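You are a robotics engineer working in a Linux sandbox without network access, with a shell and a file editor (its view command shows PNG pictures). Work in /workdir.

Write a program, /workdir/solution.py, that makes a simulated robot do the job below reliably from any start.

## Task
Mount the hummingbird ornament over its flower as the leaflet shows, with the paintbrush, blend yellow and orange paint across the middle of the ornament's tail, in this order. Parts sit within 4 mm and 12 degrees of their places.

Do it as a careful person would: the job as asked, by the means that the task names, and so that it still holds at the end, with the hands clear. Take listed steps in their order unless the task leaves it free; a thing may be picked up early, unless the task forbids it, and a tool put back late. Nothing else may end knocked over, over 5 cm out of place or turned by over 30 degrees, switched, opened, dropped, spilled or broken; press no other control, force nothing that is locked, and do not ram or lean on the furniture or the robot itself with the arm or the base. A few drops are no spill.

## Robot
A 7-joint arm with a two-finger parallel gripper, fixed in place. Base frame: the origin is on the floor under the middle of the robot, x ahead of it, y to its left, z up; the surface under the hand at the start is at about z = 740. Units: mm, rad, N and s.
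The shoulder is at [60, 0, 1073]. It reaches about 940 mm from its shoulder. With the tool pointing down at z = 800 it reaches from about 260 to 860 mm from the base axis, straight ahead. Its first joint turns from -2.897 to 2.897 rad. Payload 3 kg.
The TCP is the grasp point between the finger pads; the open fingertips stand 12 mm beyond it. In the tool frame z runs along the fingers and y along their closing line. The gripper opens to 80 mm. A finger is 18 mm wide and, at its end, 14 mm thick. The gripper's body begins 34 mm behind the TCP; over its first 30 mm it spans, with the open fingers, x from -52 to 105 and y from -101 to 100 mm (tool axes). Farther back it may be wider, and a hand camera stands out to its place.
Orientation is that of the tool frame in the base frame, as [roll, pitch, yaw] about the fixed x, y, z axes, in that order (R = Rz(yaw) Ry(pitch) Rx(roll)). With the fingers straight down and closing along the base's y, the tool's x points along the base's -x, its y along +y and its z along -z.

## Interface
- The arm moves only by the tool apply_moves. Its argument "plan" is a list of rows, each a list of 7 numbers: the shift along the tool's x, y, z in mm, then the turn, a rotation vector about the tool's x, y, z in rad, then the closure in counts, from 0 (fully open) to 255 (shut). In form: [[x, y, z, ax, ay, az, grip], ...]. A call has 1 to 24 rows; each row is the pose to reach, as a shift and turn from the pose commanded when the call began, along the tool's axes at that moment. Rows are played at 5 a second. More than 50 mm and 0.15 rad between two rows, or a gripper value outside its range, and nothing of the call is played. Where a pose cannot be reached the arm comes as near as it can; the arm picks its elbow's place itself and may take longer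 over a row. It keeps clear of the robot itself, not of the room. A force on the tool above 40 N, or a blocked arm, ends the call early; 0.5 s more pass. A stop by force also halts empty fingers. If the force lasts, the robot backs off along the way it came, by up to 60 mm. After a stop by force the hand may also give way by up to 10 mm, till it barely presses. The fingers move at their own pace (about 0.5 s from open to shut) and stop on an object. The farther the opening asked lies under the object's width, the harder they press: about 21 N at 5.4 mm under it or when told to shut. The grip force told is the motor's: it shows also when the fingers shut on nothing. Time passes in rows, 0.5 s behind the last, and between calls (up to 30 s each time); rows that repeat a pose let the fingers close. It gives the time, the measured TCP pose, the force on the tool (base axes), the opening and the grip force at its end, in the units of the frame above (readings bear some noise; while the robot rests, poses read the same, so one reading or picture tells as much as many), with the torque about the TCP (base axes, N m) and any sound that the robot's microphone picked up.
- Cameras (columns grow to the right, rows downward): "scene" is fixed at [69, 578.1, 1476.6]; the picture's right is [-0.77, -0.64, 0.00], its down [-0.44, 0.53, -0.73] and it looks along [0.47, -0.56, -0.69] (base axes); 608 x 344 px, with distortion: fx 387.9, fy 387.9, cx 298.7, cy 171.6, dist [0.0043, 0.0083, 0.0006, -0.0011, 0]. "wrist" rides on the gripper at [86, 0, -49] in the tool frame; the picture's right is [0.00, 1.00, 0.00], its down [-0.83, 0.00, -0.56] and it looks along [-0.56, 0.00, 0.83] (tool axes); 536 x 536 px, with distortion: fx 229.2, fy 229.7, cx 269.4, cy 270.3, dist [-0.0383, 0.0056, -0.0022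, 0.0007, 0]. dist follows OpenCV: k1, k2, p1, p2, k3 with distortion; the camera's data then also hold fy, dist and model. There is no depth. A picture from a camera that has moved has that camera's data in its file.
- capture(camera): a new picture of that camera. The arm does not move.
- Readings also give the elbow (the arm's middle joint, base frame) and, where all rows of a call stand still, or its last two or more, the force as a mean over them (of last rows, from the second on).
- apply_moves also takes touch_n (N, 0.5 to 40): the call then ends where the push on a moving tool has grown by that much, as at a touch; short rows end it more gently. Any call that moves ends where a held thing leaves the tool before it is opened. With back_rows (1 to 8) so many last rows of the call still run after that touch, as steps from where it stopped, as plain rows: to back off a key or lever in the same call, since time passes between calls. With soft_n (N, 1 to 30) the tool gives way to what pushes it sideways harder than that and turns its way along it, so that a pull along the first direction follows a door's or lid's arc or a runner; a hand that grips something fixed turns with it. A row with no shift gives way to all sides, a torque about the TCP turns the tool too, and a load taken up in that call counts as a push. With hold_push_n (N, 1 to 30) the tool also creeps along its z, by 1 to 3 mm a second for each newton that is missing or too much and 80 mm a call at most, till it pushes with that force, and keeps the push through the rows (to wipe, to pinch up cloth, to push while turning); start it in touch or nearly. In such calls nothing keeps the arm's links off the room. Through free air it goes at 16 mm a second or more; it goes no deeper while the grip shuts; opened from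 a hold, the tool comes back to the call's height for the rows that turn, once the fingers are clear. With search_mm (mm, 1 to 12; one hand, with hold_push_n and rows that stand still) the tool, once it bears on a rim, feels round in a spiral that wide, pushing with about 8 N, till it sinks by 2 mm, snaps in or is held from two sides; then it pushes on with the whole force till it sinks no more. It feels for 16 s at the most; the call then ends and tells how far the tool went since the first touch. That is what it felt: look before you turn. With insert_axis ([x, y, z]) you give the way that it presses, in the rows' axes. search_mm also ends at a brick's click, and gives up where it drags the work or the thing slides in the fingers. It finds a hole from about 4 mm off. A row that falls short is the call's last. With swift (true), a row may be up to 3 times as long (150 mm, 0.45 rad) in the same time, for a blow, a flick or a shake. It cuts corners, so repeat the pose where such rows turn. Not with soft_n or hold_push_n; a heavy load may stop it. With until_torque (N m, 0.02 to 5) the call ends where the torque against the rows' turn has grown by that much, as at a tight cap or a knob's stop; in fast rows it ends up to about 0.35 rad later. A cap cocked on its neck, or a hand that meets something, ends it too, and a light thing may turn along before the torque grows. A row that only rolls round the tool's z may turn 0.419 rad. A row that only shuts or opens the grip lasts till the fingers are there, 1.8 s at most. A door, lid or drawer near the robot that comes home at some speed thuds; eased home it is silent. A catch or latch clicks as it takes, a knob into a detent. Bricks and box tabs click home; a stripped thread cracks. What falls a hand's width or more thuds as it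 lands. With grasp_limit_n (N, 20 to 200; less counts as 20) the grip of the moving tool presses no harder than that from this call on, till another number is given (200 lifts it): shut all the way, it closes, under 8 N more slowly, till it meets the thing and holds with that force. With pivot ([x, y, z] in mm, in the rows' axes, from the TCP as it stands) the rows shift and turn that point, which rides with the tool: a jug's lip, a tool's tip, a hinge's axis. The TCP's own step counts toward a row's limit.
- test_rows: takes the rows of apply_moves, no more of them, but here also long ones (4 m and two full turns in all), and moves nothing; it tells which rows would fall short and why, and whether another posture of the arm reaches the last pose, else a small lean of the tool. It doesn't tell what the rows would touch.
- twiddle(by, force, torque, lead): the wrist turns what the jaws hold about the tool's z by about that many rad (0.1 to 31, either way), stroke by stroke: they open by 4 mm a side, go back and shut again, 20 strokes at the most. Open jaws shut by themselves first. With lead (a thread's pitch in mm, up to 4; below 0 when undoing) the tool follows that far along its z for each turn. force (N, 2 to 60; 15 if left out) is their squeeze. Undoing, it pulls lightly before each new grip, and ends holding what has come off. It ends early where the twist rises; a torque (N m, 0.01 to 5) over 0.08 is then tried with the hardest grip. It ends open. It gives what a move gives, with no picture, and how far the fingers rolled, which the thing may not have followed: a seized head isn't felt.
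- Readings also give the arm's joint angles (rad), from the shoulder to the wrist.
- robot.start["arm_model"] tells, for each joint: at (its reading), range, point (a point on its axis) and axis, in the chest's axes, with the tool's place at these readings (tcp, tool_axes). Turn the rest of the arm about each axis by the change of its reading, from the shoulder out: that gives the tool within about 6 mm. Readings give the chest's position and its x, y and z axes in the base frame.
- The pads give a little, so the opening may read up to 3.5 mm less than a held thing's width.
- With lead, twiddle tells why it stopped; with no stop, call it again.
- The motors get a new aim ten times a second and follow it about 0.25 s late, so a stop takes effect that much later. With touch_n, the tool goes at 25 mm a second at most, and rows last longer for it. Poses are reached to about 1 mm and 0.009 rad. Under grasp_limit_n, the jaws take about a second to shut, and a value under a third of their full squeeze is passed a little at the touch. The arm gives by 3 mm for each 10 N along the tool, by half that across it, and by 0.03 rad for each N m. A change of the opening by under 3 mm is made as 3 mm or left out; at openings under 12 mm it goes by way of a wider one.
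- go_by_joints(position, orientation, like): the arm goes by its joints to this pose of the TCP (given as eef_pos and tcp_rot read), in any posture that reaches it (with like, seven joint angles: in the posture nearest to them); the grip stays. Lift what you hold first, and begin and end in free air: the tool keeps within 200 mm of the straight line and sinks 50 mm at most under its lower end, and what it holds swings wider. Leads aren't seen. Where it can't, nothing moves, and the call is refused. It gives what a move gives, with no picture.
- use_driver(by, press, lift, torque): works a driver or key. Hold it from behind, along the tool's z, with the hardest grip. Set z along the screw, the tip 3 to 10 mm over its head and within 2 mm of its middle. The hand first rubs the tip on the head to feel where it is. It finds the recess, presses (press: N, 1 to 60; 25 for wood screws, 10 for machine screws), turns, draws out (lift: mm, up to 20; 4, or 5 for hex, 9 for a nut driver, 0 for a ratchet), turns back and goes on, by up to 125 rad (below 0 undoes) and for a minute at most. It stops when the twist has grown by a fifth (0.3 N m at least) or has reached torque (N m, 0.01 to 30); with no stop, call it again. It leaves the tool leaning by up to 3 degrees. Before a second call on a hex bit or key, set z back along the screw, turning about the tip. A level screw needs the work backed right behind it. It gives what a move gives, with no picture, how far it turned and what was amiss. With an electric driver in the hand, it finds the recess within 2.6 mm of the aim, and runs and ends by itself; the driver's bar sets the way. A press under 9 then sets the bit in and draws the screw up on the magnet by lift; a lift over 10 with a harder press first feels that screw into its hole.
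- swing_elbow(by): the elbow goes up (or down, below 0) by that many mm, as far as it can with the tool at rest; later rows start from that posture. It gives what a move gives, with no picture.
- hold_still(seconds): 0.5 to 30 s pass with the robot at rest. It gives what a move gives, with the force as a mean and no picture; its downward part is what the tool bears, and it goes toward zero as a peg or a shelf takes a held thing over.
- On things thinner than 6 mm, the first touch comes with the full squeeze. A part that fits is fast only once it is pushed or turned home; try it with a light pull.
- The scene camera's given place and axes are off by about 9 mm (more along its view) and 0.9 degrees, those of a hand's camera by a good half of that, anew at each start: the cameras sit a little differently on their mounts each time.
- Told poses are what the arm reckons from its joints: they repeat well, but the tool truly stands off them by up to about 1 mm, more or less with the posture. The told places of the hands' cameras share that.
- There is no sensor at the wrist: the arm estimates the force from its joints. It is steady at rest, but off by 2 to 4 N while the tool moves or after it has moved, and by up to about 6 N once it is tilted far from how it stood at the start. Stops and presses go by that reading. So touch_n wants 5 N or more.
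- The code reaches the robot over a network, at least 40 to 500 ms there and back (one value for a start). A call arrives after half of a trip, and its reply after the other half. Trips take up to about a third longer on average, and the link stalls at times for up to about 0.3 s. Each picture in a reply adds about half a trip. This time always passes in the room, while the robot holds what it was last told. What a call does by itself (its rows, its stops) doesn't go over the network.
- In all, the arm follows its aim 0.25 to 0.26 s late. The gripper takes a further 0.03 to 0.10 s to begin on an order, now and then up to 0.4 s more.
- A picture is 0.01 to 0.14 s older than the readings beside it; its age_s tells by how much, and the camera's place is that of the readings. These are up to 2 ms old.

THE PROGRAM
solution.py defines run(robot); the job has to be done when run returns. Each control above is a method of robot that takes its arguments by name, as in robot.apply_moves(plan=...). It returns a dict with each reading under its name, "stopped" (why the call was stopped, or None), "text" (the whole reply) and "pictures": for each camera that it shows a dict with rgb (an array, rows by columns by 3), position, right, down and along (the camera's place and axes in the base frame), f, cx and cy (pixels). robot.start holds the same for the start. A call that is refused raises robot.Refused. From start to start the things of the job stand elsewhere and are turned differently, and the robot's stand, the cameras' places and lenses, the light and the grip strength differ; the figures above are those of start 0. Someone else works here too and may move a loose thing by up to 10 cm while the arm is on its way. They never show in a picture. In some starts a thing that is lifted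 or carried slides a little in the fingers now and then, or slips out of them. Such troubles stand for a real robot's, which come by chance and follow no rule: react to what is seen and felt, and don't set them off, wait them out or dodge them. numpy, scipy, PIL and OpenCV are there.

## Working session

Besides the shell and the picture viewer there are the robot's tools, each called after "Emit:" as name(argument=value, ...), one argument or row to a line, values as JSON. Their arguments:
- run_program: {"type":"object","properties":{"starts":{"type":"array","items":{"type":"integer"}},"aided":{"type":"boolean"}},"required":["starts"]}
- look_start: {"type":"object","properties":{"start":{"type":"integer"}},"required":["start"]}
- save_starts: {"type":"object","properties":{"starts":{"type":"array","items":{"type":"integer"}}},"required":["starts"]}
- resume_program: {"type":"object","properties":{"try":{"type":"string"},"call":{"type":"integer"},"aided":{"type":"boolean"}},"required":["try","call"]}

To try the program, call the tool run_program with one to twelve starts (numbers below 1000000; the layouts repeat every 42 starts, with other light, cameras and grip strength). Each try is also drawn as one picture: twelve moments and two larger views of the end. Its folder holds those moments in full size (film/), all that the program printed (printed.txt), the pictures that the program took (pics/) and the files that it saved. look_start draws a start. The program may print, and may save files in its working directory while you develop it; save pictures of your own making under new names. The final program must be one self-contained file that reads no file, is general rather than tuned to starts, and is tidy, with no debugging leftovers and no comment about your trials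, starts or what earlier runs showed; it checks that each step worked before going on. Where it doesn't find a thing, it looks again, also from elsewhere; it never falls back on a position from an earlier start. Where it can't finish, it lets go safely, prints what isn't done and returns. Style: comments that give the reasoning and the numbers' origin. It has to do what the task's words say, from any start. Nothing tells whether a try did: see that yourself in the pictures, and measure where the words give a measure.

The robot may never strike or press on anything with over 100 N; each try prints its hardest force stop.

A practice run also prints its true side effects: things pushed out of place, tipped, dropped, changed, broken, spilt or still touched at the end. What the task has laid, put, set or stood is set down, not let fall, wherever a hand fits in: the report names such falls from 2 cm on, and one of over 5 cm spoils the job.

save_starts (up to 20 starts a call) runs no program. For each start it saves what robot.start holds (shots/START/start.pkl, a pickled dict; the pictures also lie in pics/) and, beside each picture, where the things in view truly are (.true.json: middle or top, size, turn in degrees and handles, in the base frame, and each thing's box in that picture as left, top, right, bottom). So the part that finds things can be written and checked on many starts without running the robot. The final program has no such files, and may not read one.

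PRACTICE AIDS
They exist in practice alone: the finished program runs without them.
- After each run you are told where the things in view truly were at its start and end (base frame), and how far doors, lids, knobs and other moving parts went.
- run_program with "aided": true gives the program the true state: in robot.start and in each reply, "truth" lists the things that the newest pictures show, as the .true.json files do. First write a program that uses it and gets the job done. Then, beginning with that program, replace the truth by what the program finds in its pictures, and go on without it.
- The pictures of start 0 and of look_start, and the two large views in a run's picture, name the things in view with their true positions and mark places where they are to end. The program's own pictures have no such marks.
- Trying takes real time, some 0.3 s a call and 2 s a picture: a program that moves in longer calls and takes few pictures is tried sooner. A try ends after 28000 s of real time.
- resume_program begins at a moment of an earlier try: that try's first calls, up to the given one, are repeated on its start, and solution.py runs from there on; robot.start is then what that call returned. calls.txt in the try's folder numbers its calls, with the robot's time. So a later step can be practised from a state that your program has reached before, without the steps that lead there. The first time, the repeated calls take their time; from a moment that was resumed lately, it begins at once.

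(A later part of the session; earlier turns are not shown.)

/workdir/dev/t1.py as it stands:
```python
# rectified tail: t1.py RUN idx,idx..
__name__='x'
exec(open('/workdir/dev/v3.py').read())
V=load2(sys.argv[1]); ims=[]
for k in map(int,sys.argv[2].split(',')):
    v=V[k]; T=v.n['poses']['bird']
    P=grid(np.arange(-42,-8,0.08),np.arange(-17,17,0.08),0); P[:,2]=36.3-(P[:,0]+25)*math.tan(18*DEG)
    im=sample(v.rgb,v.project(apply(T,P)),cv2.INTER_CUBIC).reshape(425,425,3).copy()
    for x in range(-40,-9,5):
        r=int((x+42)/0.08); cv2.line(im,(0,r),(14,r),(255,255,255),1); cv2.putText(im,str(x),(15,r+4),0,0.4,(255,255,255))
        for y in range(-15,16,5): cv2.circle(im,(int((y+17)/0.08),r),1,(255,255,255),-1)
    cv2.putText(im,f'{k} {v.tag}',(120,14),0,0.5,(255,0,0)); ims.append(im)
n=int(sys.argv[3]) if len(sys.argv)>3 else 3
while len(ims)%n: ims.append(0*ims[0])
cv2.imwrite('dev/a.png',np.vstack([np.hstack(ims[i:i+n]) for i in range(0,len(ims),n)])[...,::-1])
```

Emit:
resume_program(
  try="014_start0",
  call=308,
  aided=true,
)

```text
start 0: the program ran to its end; ended at 929 s after 105 calls; force stops 0; side effects: none; picture: runs/021_start0/film.png
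truly, at the start (base frame, mm): slate plinth middle [620.0, 14.0, 750.0], turned -92.0 degrees; oak post middle [649.0, 235.0, 789.0], turned -70.0 degrees; flower stem middle [666.0, 188.0, 778.0], turned -70.0 degrees; clay leaf middle [510.0, 130.0, 746.0], turned 104.0 degrees; clay leaf middle [369.0, 218.0, 746.0], turned -167.0 degrees; clay flower middle [505.0, 429.0, 755.0], turned 115.0 degrees; hummingbird ornament middle [388.0, 13.0, 758.0], turned 173.0 degrees; paintbrush middle [610.0, -210.0, 753.0], turned -146.0 degrees; paint dish middle [588.0, -168.0, 745.0], turned 4.0 degrees; brush rest middle [570.0, -280.0, 750.0], turned 0.0 degrees
truly, at the end (base frame, mm): slate plinth middle [620.0, 14.0, 750.0], turned -92.0 degrees; oak post middle [626.0, 49.0, 789.0], turned -92.0 degrees; clay leaf middle [590.0, -15.0, 778.0], turned 174.0 degrees; clay leaf middle [610.0, -38.0, 766.0], turned -92.0 degrees; clay flower middle [610.0, -17.0, 815.0], turned -8.0 degrees; hummingbird ornament middle [628.0, 41.0, 849.0], turned -92.0 degrees; paintbrush middle [610.0, -210.0, 753.0], turned -146.0 degrees; paint dish middle [585.0, -167.0, 745.0], turned 3.0 degrees; leaflet middle [848.0, 136.0, 873.0], turned -93.0 degrees; drying block middle [640.0, 258.0, 749.0], turned -70.0 degrees; brush rest middle [570.0, -280.0, 750.0], turned 0.0 degrees
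46 z[865.0, 1002.0] 
    tints [4.099999904632568, 4.699999809265137, 3.700000047683716, 3.5, 2.5999999046325684, 2.9000000953674316, 2.200000047683716] coats [4.2, 4.7, 3.0, 1.6, 2.3, 0.8, 0.6]
PAINT orange # 54
  hover #56 brush dir in face [0.85, 0.02, -0.53] strain 0.1
    grip p17 q0.67 [-0.8, 0.2] 0.3 truth d[0.3, 0.6, 1.0] yaw0.0 tilt32 z[755.0, 858.0] 
    grip p18 q0.66 [-0.5, -0.3] 0.9 truth d[-0.0, 0.2, 0.4] yaw0.0 tilt30 z[756.0, 855.0] 
  hover #62 brush dir in face [0.16, 0.77, -0.62] strain 0.0
    grip p19 q0.87 [-0.7, 0.5] 0.7 truth d[-0.5, 0.9, 0.1] yaw0.0 tilt39 z[865.0, 986.0] 
    tints [7.0, 6.900000095367432, 7.0, 7.0, 7.400000095367432, 6.800000190734863, 7.5] coats [0.0, 0.0, 0.0, 0.0, 0.0, 0.0, 0.0]
    grip p20 q0.79 [-0.6, -0.2] 1.8 truth d[-0.5, 0.5, -0.0] yaw-1.0 tilt38 z[867.0, 985.0] 
    tints [10.0, 9.0, 10.5, 9.100000381469727, 10.800000190734863, 7.599999904632568, 10.800000190734863] coats [0.0, 0.0, 0.0, 0.0, 0.0, 0.0, 0.0]
  hover #76 brush dir in face [-0.79, -0.31, -0.53] strain 0.4
    grip p21 q0.59 [0.1, -0.0] 0.2 truth d[-0.2, 1.0, 0.3] yaw-160.0 tilt32 z[755.0, 857.0] 
    grip p22 q0.57 [-0.2, 0.0] 0.7 truth d[0.2, 1.3, -0.0] yaw-160.0 tilt32 z[756.0, 858.0] 
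  hover #83 brush dir in face [0.03, 0.75, -0.66] strain 0.0
    grip p23 q0.76 [-0.0, 0.0] -0.1 truth d[-0.4, 0.6, 0.6] yaw10.0 tilt40 z[864.0, 987.0] 
    tints [9.0, 8.100000381469727, 9.800000190734863, 8.800000190734863, 10.399999618530273, 7.300000190734863, 10.699999809265137] coats [3.0, 2.1, 3.5, 2.1, 3.4, 0.7, 3.3]
    grip p24 q0.72 [-0.3, -0.5] 1.0 truth d[0.0, 0.1, 0.3] yaw10.0 tilt39 z[866.0, 985.0] 
    tints [9.399999618530273, 8.800000190734863, 10.0, 8.899999618530273, 10.699999809265137, 7.800000190734863, 10.699999809265137] coats [3.0, 2.1, 3.5, 2.1, 3.4, 0.7, 3.3]
  PUT DOWN brush #88 [609.73, -208.91, 753.26] [-0.6, -0.2, -146.4]
    grip p25 q0.71 [0.0, 0.0] 0.0 truth d[-0.4, 1.1, 0.3] yaw-146.0 tilt1 z[777.0, 789.0] 
    #92 18 {'touch_n': 5.5} -> z763.4 gap8.7 F[0.7, -0.7, 0.2] stopped in row 18: the force on the tool changed by as much as was ask
found brush p27 [610.0, -210.0, 753.0] tilt 1 truth d[-0.0, 0.2, 0.4] yaw-146.0 tilt3 z[747.0, 760.0]
    sight flower p28 0.87 [-0.09, -0.2, 0.35] [-0.5, -0.3, -3.8] truth d[0.4, 0.2, 0.2] yaw-8.0 tilt0 z[800.0, 830.0]
    sight bird p29 0.90 [0.04, 0.11, -0.22] [-0.1, 0.7, -0.2] truth d[-0.5, -0.5, -0.1] yaw-92.0 tilt0 z[816.0, 883.0]
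TAILPIC 30
True
pictures 32 real 1267 robot 928.7
```

```bash
cd /workdir; grep -v "grip p" runs/021_start0/printed.txt | head -22 | python3 -c "
import sys,re
for l in sys.stdin: print(re.sub(r'(\d\.\d{2})\d{5,}',r'\1',l.rstrip())[:170])"; python3 dev/t1.py 021_start0 11,12,15,16,19,20,24,30 4
```

```text
PAINT yellow # 0
    sight bird p0 0.94 [0.11, -0.17, -0.24] [-0.4, -0.6, -0.8] truth d[-0.3, 0.1, 0.1] yaw-92.0 tilt0 z[816.0, 882.0]
    sight bird p2 0.75 [-0.1, -0.19, 0.22] [-0.5, -0.9, -0.7] truth d[-0.3, 0.4, 0.6] yaw-92.0 tilt0 z[816.0, 882.0]
found dish p4 [589.0, -167.0, 744.0] tilt 0 truth d[0.7, 0.7, -0.5] yaw4.0 tilt0 z[740.0, 749.0]
found brush p6 [610.0, -209.0, 753.0] tilt 0 truth d[-0.4, 1.0, 0.3] yaw-146.0 tilt2 z[747.0, 760.0]
  take brush #13 at [10.0, 0.0, 10.0] z [0.0, 0.0, -1.0] y [0.0, -1.0, 0.0]
    #19 1 {'grasp_limit_n': 25.0} -> z763.6 gap8.7 F[-0.8, 0.4, 1.1]
  hover #22 brush dir in face [0.85, 0.02, -0.53] strain 0.2
  hover #28 brush dir in face [0.86, 0.03, -0.51] strain 0.0
    tints [1.20, 1.20, 1.39, 1.39, 1.0, 1.39, 1.29] coats [0.0, 0.0, 0.0, 0.0, 0.0, 0.0, 0.0]
    tints [5.40, 5.90, 4.30, 3.0, 3.40, 2.20, 2.0] coats [0.0, 0.0, 0.0, 0.0, 0.0, 0.0, 0.0]
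  hover #42 brush dir in face [0.85, 0.02, -0.53] strain 0.2
  hover #48 brush dir in face [0.86, 0.03, -0.51] strain 0.1
    tints [4.90, 5.19, 3.40, 3.0, 2.79, 2.29, 1.79] coats [4.2, 4.7, 3.0, 1.6, 2.3, 0.8, 0.6]
    tints [4.09, 4.69, 3.70, 3.5, 2.59, 2.90, 2.20] coats [4.2, 4.7, 3.0, 1.6, 2.3, 0.8, 0.6]
PAINT orange # 54
  hover #56 brush dir in face [0.85, 0.02, -0.53] strain 0.1
  hover #62 brush dir in face [0.16, 0.77, -0.62] strain 0.0
    tints [7.0, 6.90, 7.0, 7.0, 7.40, 6.80, 7.5] coats [0.0, 0.0, 0.0, 0.0, 0.0, 0.0, 0.0]
    tints [10.0, 9.0, 10.5, 9.10, 10.80, 7.59, 10.80] coats [0.0, 0.0, 0.0, 0.0, 0.0, 0.0, 0.0]
  hover #76 brush dir in face [-0.79, -0.31, -0.53] strain 0.4
  hover #83 brush dir in face [0.03, 0.75, -0.66] strain 0.0
```

View /workdir/dev/a.png

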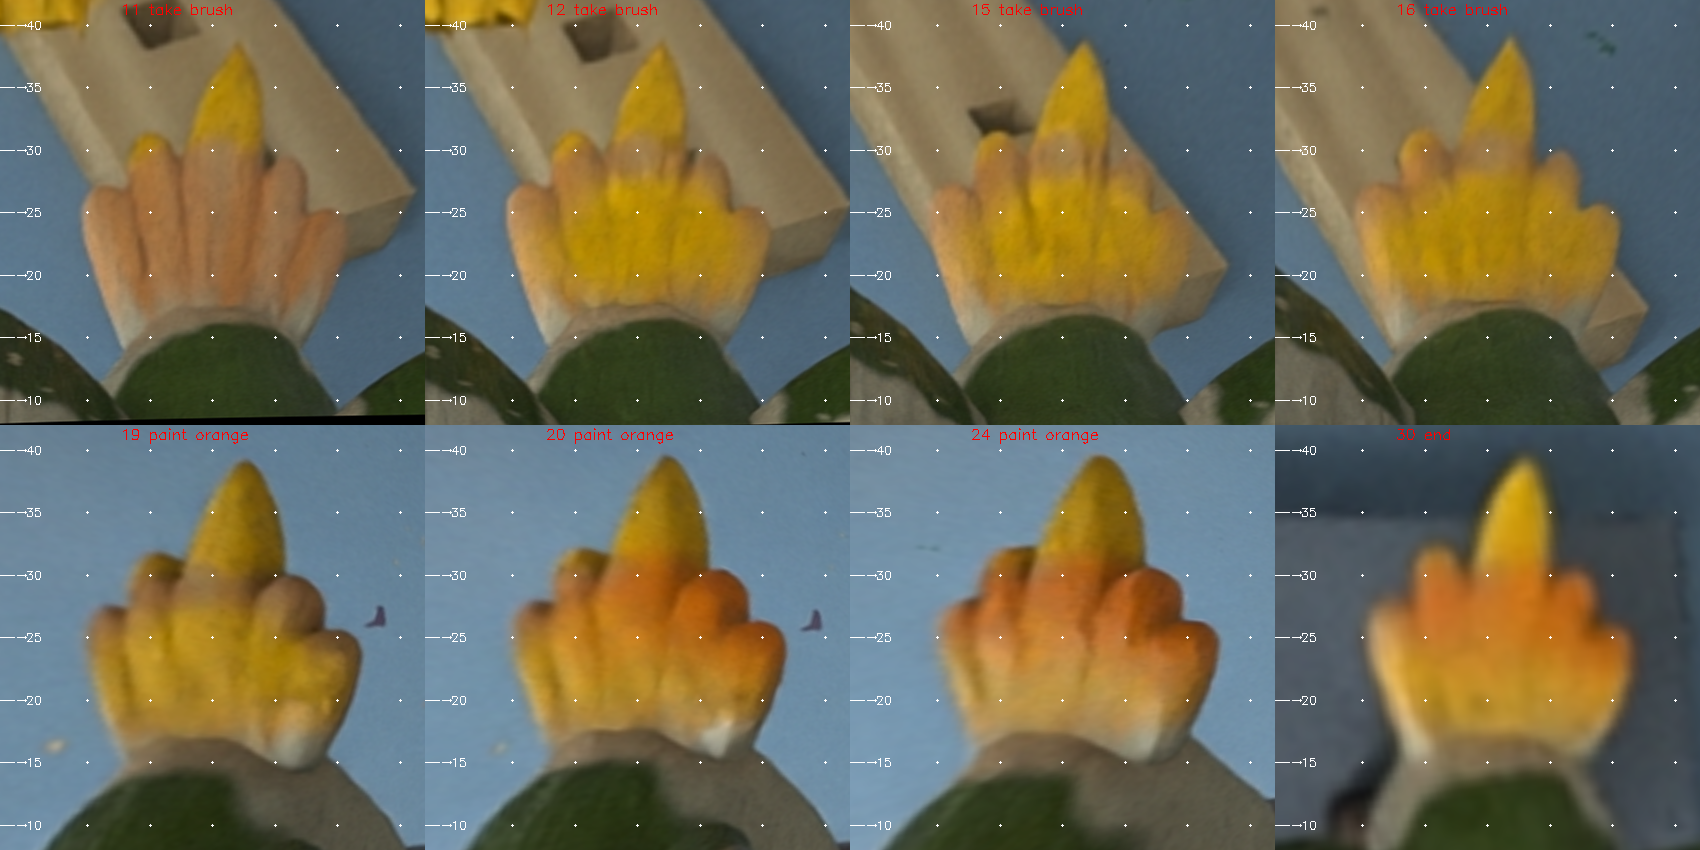

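```bash
cd /workdir && wc -l src/*.py && cat src/85_paint.py
```

```text
   174 src/10_geom.py
   111 src/20_room.py
   253 src/30_vision.py
   184 src/40_shapes.py
    48 src/45_stances.py
   212 src/50_colour.py
   106 src/55_held.py
    85 src/60_arm.py
   128 src/70_scene.py
   142 src/72_grasps.py
   309 src/75_job.py
   213 src/80_mount.py
   200 src/85_paint.py
    75 src/90_run.py
  2240 total


# ---------------------------------------------------------------------------------------------
# Painting. A stroke takes 1 to 2 N, less than the arm can feel. But at that force the brush
# pivots between the pads, so it is pressed past the surface by more than any error, square to
# its length: its tip then stays put, and cannot press any harder.
# ---------------------------------------------------------------------------------------------

# A face has z as its normal. That of the tail lies in its middle, with x towards the body.
TAIL_FACE = shift(-25.5, 1, 36.5) @ turn(18 * DEG * Y)
DISH_FLOOR = 2.4
BRISTLES, BRISTLE_RADIUS = BRUSH_TIP - 4.7 * X, 3.5     # they touch things like a ball of this size
HANDLE = Shape([rings((-89.2, 4), (60, 4), sides=8)[:, [2, 0, 1]]])
PRESS = 4.0     # 2.5 mm are taken up by the give of pads and bird; the rest covers the errors
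# The tail is a fan 21 mm wide and a stroke 7 mm, with soft edges. The strokes lie side by side
# and follow the feathers, since strokes from side to side would twist the bird on its peg. The
# outer feathers are shorter. Yellow leads at the tip's end and orange at the body's, and in
# between the two are mixed.
LANES = (0, -3, 3, -6, 6, -8.5, 8.5)
STROKES = {colour: np.array([((start + 0.045 * y * y, y), (start + 6, 0.93 * y)) for y in LANES])
           for colour, start in [("yellow", -3.6), ("orange", -2.8)]}
# How each paint changes what it covers, as weights of redness and blueness. They are scaled so
# that a good coat gives 2 or more.
TINTS = {"yellow": (0, -2), "orange": (14, 0)}


def tints(view, colour, face):
    """How much of a paint's colour the view shows along each lane, a little in from the tail's edge."""
    starts, ends = np.swapaxes(STROKES[colour] * (1, 0.9), 0, 1)
    points = apply(face, np.linspace(starts, ends, 8) @ [X, Y])
    tint = np.tensordot(TINTS[colour], chroma(view)[:2], 1).astype(np.float32)
    return np.median(sample(tint, view.project(points)), 0)


class Painter(Assembler):
    def __init__(self, robot):
        super().__init__(robot)
        self.brush_home = None
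        self.coats = {colour: np.zeros(len(LANES)) for colour in STROKES}       # of the unfinished colours

    def brush_at(self, face, attitude, point=(0, 0), depth=0.0):
        """The tool's pose with the bristles on a point of a face, or pressed deeper."""
        return (pose(apply(face, (*point, BRISTLE_RADIUS))) @ attitude @ shift(*-BRISTLES - depth * Z)
                @ inverse(rolled(self.grip, -Y)))

    def hover_over(self, face):
        """Takes the brush to above a face and returns its attitude: best along the face's x, where
        no feather lies under the ferrule, and slanted to it by about 35 degrees."""
        points, present, options = self.scene.cloud(), posture(self.arm.pose), []
        for yaw, pitch in itertools.product(YAWS, (25, 32, 40, 48, 56)):
            attitude = yaw @ turn(pitch * DEG * Y)
            T, slant = self.brush_at(face, attitude), angle_between(attitude[:3, 0], face[:3, 2]) - 90 * DEG
            if slant > 22 * DEG and strain(T) < 10:
                way = 0.0 if present is None else np.abs(posture(T)[0] - present[0]).max()
                options.append((strain(T) + 3 * abs(slant - 35 * DEG) + 1.5 * abs(attitude[:3, 0] @ face[:3, 1])
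                                + 0.1 * way, attitude, T))
        room = self.room()
        for _, attitude, T in sorted(options, key=lambda option: option[0]):
            # The strokes reach 8 mm to either side.
            sides = [T @ shift(y=side) for side in (0, -8, 8)]
            if (all(clearance(P, self.arm.gap, points, (HANDLE, self.grip)) > 4 for P in sides)
                    and all(room(shift(z=z) @ T) > 8 for z in (18, 29)) and room(self.aside(face, attitude)) > 6
                    and find_route(self.arm.pose, shift(z=40) @ T, room)):
                self.go(shift(z=40) @ T)
                return attitude
        raise Setback("the brush cannot get there")

    def aside(self, face, attitude):
        """A pose just above a face and to one side, from which the brush does not hide it."""
        T, room = shift(z=16) @ self.brush_at(face, attitude), self.room()
        return max((T @ shift(y=side) for side in (15, -15)), key=lambda T: min(room(T), 7))

    def guide(self, stops):
        """Moves through (pose, step) pairs, and backs off from anything that is felt."""
        way, last = [], self.arm.pose
        for T, step in stops:
            way, last = way + line(last, T, step), T
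        if not self.arm.play(way, touch_n=10):
            self.arm.slide(shift(z=20) @ self.arm.pose, 4)
            raise Setback("the brush met something")

    def peek(self, face, attitude):
        """A picture of a face from aside, which also tells how the brush now sits in the fingers."""
        self.guide([(shift(z=16) @ self.brush_at(face, attitude), 5), (self.aside(face, attitude), 5)])
        view = self.look()
        try:
            self.check_grip(view)
        except Regrip:
            self.lay_aside(self.painting_use)
            raise
        return view

    def stroke(self, face, attitude, ends, depth):
        """One stroke between two points of a face. The brush is drawn, since pushed it would jam.
        It rests a row at both ends, as the arm cuts corners."""
        start, end = sorted(ends, key=lambda point: -apply(face, (*point, 0)) @ attitude[:3, 0])
        self.guide([(self.brush_at(face, attitude, point, down), step) for point, down, step in [
            (start, -8, 5), (start, depth, 1.5), (start, depth, 1), (end, depth, 1.5), (end, depth, 1), (end, -8, 3)]])

    def dip(self, colour):
        """Draws the brush through the middle of a puddle, till its bristles show that colour."""
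        face = self.scene.poses["dish"] @ shift(*PAINTS[colour], DISH_FLOOR)
        attitude = self.hover_over(face)
        around = grid(range(-18, 19, 2), range(-18, 19, 2), 1)
        seen = Evidence([self.look_aside(self.peek(face, attitude))]).at(colour, apply(face, around))
        if seen.sum() < 30:     # of some 80 points that a puddle covers
            self.find("dish")
            raise Setback(f"the {colour} paint was not where it had been")
        middle, along = np.average(around, 0, seen)[:2], unit((attitude[:3, 0] @ face[:3, :3])[:2])
        for extra in (0, 1.5, 3):
            self.stroke(face, attitude, [middle + 1.5 * along, middle - 1.5 * along], PRESS + extra)
            view = self.peek(face, attitude)
            bristles = apply(view.tool @ self.grip, grid(range(79, 87), [-2, 0, 2], 1))
            if sample(colour_map(view, colour), view.project(bristles)).mean() > 0.4:
                return
        raise Setback(f"the brush does not take up the {colour} paint")

    def measure_bird(self):
        """The bird may sit some degrees askew, which moves its tail; so it is seen from two sides."""
        self.confirm("bird")
        views = [self.look_at(apply(self.seat_pose("bird"), (-15, 0, 36)), 130, *angles) for angles in [(10, 0), (45, 90)]]
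        T, support = self.sight("bird", views, self.seat_pose("bird"), (0.7, 0.7, 1.5, 0.04, 0.04, 0.12), [0.1 * np.eye(6)[5]])
        if support < 0.5:
            raise Setback("the bird could not be measured")
        self.scene.poses["bird"] = T

    def peek_at_tail(self, colour, face, attitude):
        """The lanes' tints. Bare or painted, the tail has a warm colour, so it is known by that."""
        view = self.peek(face, attitude)
        if sample(colour_map(view, "warm"), view.project(apply(face, grid([-1, 1, 3], range(-7, 8, 2), 0)))).mean() < 0.4:
            self.measure_bird()
            raise Setback("the bird was not where it had been")
        return tints(view, colour, face)

    def paint(self, colour):
        """Makes the strokes of one colour. Those that leave too little paint are made again,
        deeper and, as the tail falls away to its sides, farther out."""
        if self.held is None:
            self.measure_bird()
            self.find("dish")
            self.fetch("brush", self.painting_use)
        coats = self.coats[colour]
        for extra in range(3):
            if coats.min() < 1:
                self.dip(colour)
                face = self.scene.poses["bird"] @ TAIL_FACE
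                attitude = self.hover_over(face)
                before = self.peek_at_tail(colour, face, attitude)
                for k, ends in enumerate(STROKES[colour][coats < 1]):
                    # The brush stays pivoted, so each stroke goes a little deeper.
                    self.stroke(face, attitude, ends * (1, 1 + 0.08 * extra), PRESS + 0.7 * extra + 0.3 * k)
                coats += self.peek_at_tail(colour, face, attitude) - before
        # Glare may hide a thin coat, and an outermost lane may be seen off the tail's edge.
        if np.sum(coats < 0.5) > 1:
            self.measure_bird()
            raise Setback(f"the {colour} paint does not cover the tail")
        del self.coats[colour]

    def painting_use(self, grasp):
        """Best is a grasp that also serves to put the brush back."""
        return math.inf if grasp.cost >= MOVING_ONLY else min(self.returning_use(grasp), 4.0)

    def returning_use(self, grasp):
        return 0.0 if self.brush_home is None else self.brush_place(grasp)[0]

    def brush_place(self, grasp):
        """The cost of putting the brush back with a grasp, and the pose for it: its own place or,
        if the ornament now keeps the hand from that, one well within 5 cm and 30 degrees of it."""
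        points, best = self.scene.cloud("brush"), (math.inf, None)
        for (x, y, yaw), z in itertools.product([(0, 0, 0), (0, -8, 0), (0, 8, 0), (0, -20, 0), (0, 20, 0), (-20, 0, 0),
                                                 (20, 0, 0), (0, 0, -15), (0, 0, 15)], (0, 6)):
            cost, T = math.hypot(x, y, yaw) / 8 + z / 5, shift(z=z) @ self.brush_home @ shift(x, y) @ turn(yaw * DEG * Z)
            if cost < best[0]:
                best = min(best, (cost + pose_cost(T @ grasp.tool, grasp, points, 0.5), T), key=lambda option: option[0])
        return best

    def take(self, name, grasp):
        T = self.scene.poses[name]
        super().take(name, grasp)
        if name == "brush" and self.brush_home is None:
            self.brush_home = T

    def mount(self, name):
        if self.held == "brush":
            self.put_brush_back()
        super().mount(name)

    def put_brush_back(self):
        if self.held is None:
            self.fetch("brush", self.returning_use)
        cost, T = self.brush_place(self.present_grasp())
        if cost == math.inf:
            self.lay_aside(self.returning_use)
            raise Setback("the brush cannot be put back as it is held")
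        self.put_down(T)
        self.find("brush")
        distance, angle = difference(self.scene.poses["brush"], self.brush_home)
        if distance > 42 or angle > 25 * DEG:
            raise Setback("the brush has rolled away from its place")
        self.brush_home = None
```

```bash
cd /workdir && cat src/90_run.py && cat dev/trace.py && cat build.sh && cat dev/x2.py && cat dev/t1.py && ls runs | tail -30
```

```text
# ---------------------------------------------------------------------------------------------
# The job
# ---------------------------------------------------------------------------------------------

PATIENCE = 10       # setbacks that one step may have


class Job(Painter):
    def wanting(self):
        """What is still to be done, in its order, as {description: step}."""
        steps = {} if self.arm.mount.calibrated else {"find the things": self.get_bearings}
        for name in SEATS:
            if name not in self.scene.mounted:
                steps[f"mount the {name}"] = functools.partial(self.mount, name)
        for colour in self.coats:
            steps[f"paint the tail {colour}"] = functools.partial(self.paint, colour)
        if self.brush_home is not None:
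            steps["put the brush back"] = self.put_brush_back
        steps["check the ornament"] = self.inspect
        return steps

    def inspect(self):
        """Flower and bird are on top, so whatever has upset the ornament shows in them."""
        self.confirm("flower")
        self.confirm("bird")
        self.stand_clear()

    def stand_clear(self):
        self.look_at(self.scene.middle("plinth"), 380, 20)

    def work(self):
        """Takes the steps till the last has succeeded (True) or one has failed too often."""
        setbacks = collections.Counter()
        while max(setbacks.values(), default=0) < PATIENCE:
            description, step = next(iter(self.wanting().items()))
            trouble = self.attempt(step)
            if trouble is not None:
                print(f"Could not {description}: {trouble}.")
                setbacks[description] += 1
                self.attempt(self.take_stock)
            elif step == self.inspect:
                return True
        return False

    @staticmethod
    def attempt(step):
        """Returns what went wrong, if anything. Nothing may end the program with a part in hand."""
        try:
            step()
        except Exception as trouble:
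            return trouble
        return None

    def set_down_below(self):
        self.arm.slide(shift(z=TABLE - self.arm.pose[2, 3]) @ self.arm.pose, 3, touch_n=6)
        self.let_go()

    def give_up(self):
        """Puts down what is held, in the best way that works, and takes the hand away."""
        for way in [self.put_brush_back] * (self.held == "brush") + [
                lambda: self.lay_aside(lambda grasp: 0.0), self.set_down_below]:
            if self.held is not None:
                self.attempt(way)
        self.attempt(self.stand_clear)


def run(robot):
    job = Job(robot)
    if job.work():
        print("The ornament is mounted and its tail painted.")
    else:
        job.give_up()
        print("Not done:", "; ".join(job.wanting()))

import pickle,time
LOG=[]; TAG=['survey']; T0=time.time()
np.set_printoptions(precision=2,suppress=True,linewidth=170)
TN={'leaflet':'leaflet','plinth':'slate plinth','block':'drying block','post':'oak post','stem':'flower stem','dish':'paint dish','rest':'brush rest','brush':'paintbrush','flower':'clay flower','lower leaf':'clay leaf','upper leaf':'clay leaf','bird':'hummingbird ornament'}
JOB=[None]
def f6(T): return f"{T[:3,3].round(2).tolist()} {(rotvec(T)/DEG).round(1).tolist()}"
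class Spy:
    def __init__(s,r): s.r=r; s.n=0; s.start=r.start; s.Refused=r.Refused
    def __getattr__(s,k):
        f=getattr(s.r,k)
        def g(**kw):
            s.n+=1; r=f(**kw)
            if k=='capture':
                j=JOB[0]
                if kw['camera']=='wrist' and j: LOG.append(dict(tag=TAG[0],n=s.n,pic=r['pictures']['wrist'],last={k:x for k,x in j.arm.reading.items() if k not in('pictures','truth')},truth=r.get('truth'),poses=dict(j.scene.poses),held=j.held,grip=j.grip,error=j.arm.mount.error.copy(),told=j.arm.mount.told.copy(),mounted=list(j.scene.mounted),table=None if j.scene.table is None else j.scene.table.points[j.scene.table.vertices],fixtures=j.scene.fixtures,colour=j.arm.mount.table_colour,extra={k:(tuple(x) if k=='grasp' and x else x) for k,x in vars(j).items() if k in('grasp','home')}))
            else:
                o={a:b for a,b in kw.items() if a not in('plan','position','orientation','like','insert_axis')}
                if 'grasp_limit_n' in o or 'hold_push_n' in o or (r['stopped'] and ('as much as was asked' not in r['stopped'] or TAG[0][:6]!='insert')) or 'out of reach' in r['text']:
                    print(f"    #{s.n} {k if k!='apply_moves' else len(kw['plan'])} {o} -> z{r['eef_pos'][2]:.1f} gap{r['finger_gap']} F{r['contact_force']} {str(r['stopped'])[:70] if r['stopped'] else ''}"+(' OUT OF REACH' if 'out of reach' in r['text'] else '')+(' | '+r['text'].split('\n')[0][:260] if 'search_mm' in kw else ''))
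            return r
        return g
def wrapm(cls,name,before=None,after=None):
    f=getattr(cls,name)
    def g(self,*a,**k):
        x=before(self,*a,**k) if before else None
        r=f(self,*a,**k)
        if after: after(self,r,x,*a,**k)
        return r
    setattr(cls,name,g)
def terr(name,T):
    ts=[t for t in (LOG[-1]['truth'] or []) if t['name']==TN[name]]
    if not ts: return ''
    c=apply(T,SHAPES[name].middle); t=min(ts,key=lambda t:np.linalg.norm(c-t['centre']))
    return f"truth d{(c-t['centre']).round(1).tolist()} yaw{t['yaw']} tilt{t['tilt']} z{t['foot_top_z']}"
def tag(t): TAG[0]=t
wrapm(Finder,'__init__',after=lambda s,r,x,rob: JOB.__setitem__(0,s))
wrapm(Finder,'overview',before=lambda s: (tag('survey'),print('  overview p',len(LOG))),after=lambda s,r,x: tag('plinth'))
wrapm(Finder,'get_bearings',after=lambda s,r,x: print('bearings',len(LOG),'cam',f6(s.arm.mount.error),'missing',[n for n in SHAPES if n not in s.scene.poses]))
wrapm(Finder,'find',before=lambda s,n,*a: tag('find '+n),after=lambda s,r,x,n,*a: print(f'found {n} p{len(LOG)-1}',s.scene.middle(n).round(0).tolist(),f'tilt {angle_between(s.scene.poses[n][:3,2],Z)/DEG:.0f}',terr(n,s.scene.poses[n])))
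wrapm(Handler,'take',before=lambda s,n,g: (tag('take '+n),print(f'  take {n} #{s.arm.robot.n} at',g.tool[:3,3].round(1).tolist(),'z',g.tool[:3,2].round(2).tolist(),'y',g.tool[:3,1].round(2).tolist())))
wrapm(Handler,'put_down',before=lambda s,T: (tag('put '+s.held),print(f'  PUT DOWN {s.held} #{s.arm.robot.n}',f6(T))))
Q=[0]
wrapm(HeldPart,'fit',after=lambda s,r,x,*a: Q.__setitem__(0,r[1]))
def gl(s,x,v,*a):
    d=s.grip@inverse(x); print(f'    grip p{len(LOG)-1} q{Q[0]:.2f}',d[[0,2],3].round(1).tolist(),round(rotvec(d)[1]/DEG,1),terr(s.held,v.tool@s.grip),'felt' if a and a[0] else '')
wrapm(Handler,'check_grip',before=lambda s,*a: s.grip,after=lambda s,r,x,*a: gl(s,x,*a))
wrapm(Assembler,'enter',before=lambda s,n,w: (tag('insert '+n),print(f'  insert {n} #{s.arm.robot.n}',[(round(c,1),e) for c,_,e in w])))
wrapm(Assembler,'sight_plinth',before=lambda s,v: s.scene.poses['plinth'],after=lambda s,r,x,v: (not r or difference(x,s.scene.poses['plinth'])[0]>1.5) and print('    PLINTH',r,f6(inverse(x)@s.scene.poses['plinth'])))
wrapm(Assembler,'sight',after=lambda s,r,x,n,*a: n!='plinth' and print(f'    sight {n} p{len(LOG)-1} {r[1]:.2f}',f6(inverse(s.seat_pose(n))@r[0]),terr(n,r[0]) if TAG[0][:4]=='conf' else ''))
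wrapm(Assembler,'try_mouth',after=lambda s,r,x,n,w,o,*a: print(f'    try #{s.arm.robot.n}',o[:2].round(1).tolist(),'IN' if r is None else f'rim {r:.1f}'))
wrapm(Assembler,'push_home',after=lambda s,r,x,n,w,e: print(f'    home at {s.height_over_seat(n,w):.1f} F{s.arm.force[2]}'))
wrapm(Assembler,'confirm',before=lambda s,n: tag('confirm '+n))
wrapm(Scene,'watch',before=lambda s,*a: dict(s.poses),after=lambda s,r,x,*a: [print('    WATCH moved',n,round(difference(x[n],s.poses[n])[0])) for n in x if x[n] is not s.poses[n]])
wrapm(Painter,'paint',before=lambda s,c: (tag('paint '+c),print('PAINT',c,'#',s.arm.robot.n)))
wrapm(Painter,'hover_over',after=lambda s,r,x,f: print(f'  hover #{s.arm.robot.n} brush dir in face',(r[:3,0]@f[:3,:3]).round(2).tolist(),f'strain {strain(s.arm.pose):.1f}'))
wrapm(Painter,'peek_at_tail',after=lambda s,r,x,c,*a: print('    tints',r.round(1).tolist(),'coats',s.coats[c].round(1).tolist()))
import traceback
def _attempt(step):
    try: step()
    except Setback as e: return e
    except Exception as e: print('CRASH',traceback.format_exc()[-900:]); return e
Job.attempt=staticmethod(_attempt)
def _tail(s,*a):
    if a and s.held: return
    tag('end')
    for ang in [(100,15,0)]: s.look_at(apply(s.scene.poses['bird'],(-24,0,36)),*ang)
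    print('TAILPIC',len(LOG)-1)
wrapm(Job,'stand_clear',before=lambda s: 'bird' in s.scene.mounted and _tail(s))
_run=run
def run(robot):
    try: _run(Spy(robot))
    finally:
        pickle.dump(LOG,open('log.pkl','wb')); print('pictures',len(LOG),'real',round(time.time()-T0),'robot',JOB[0].arm.reading['time_s'])
#!/bin/sh
# build.sh [final]
cd /workdir
if [ "$1" = final ]; then cat src/[1-9]*.py > solution.py; else cat src/[1-9]*.py dev/trace.py $1 > solution.py; fi
python3 -c "import ast;ast.parse(open('solution.py').read())"

def _run(robot):
    job=restored(Job,robot)
    print(job.work())
# rectified tail: t1.py RUN idx,idx..
__name__='x'
exec(open('/workdir/dev/v3.py').read())
V=load2(sys.argv[1]); ims=[]
for k in map(int,sys.argv[2].split(',')):
    v=V[k]; T=v.n['poses']['bird']
    P=grid(np.arange(-42,-8,0.08),np.arange(-17,17,0.08),0); P[:,2]=36.3-(P[:,0]+25)*math.tan(18*DEG)
    im=sample(v.rgb,v.project(apply(T,P)),cv2.INTER_CUBIC).reshape(425,425,3).copy()
    for x in range(-40,-9,5):
        r=int((x+42)/0.08); cv2.line(im,(0,r),(14,r),(255,255,255),1); cv2.putText(im,str(x),(15,r+4),0,0.4,(255,255,255))
        for y in range(-15,16,5): cv2.circle(im,(int((y+17)/0.08),r),1,(255,255,255),-1)
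    cv2.putText(im,f'{k} {v.tag}',(120,14),0,0.5,(255,0,0)); ims.append(im)
n=int(sys.argv[3]) if len(sys.argv)>3 else 3
while len(ims)%n: ims.append(0*ims[0])
cv2.imwrite('dev/a.png',np.vstack([np.hstack(ims[i:i+n]) for i in range(0,len(ims),n)])[...,::-1])
002_start1
005_start4
006_start0
007_start4
008_start17
008_start20
008_start21
009_start13
009_start24
009_start3
010_start13
011_start0
012_start0
013_start0
014_start0
014_start5
015_start17
015_start2
015_start24
015_start31
016_start0
017_start0
018_start0
019_start30
020_start0
021_start0
```

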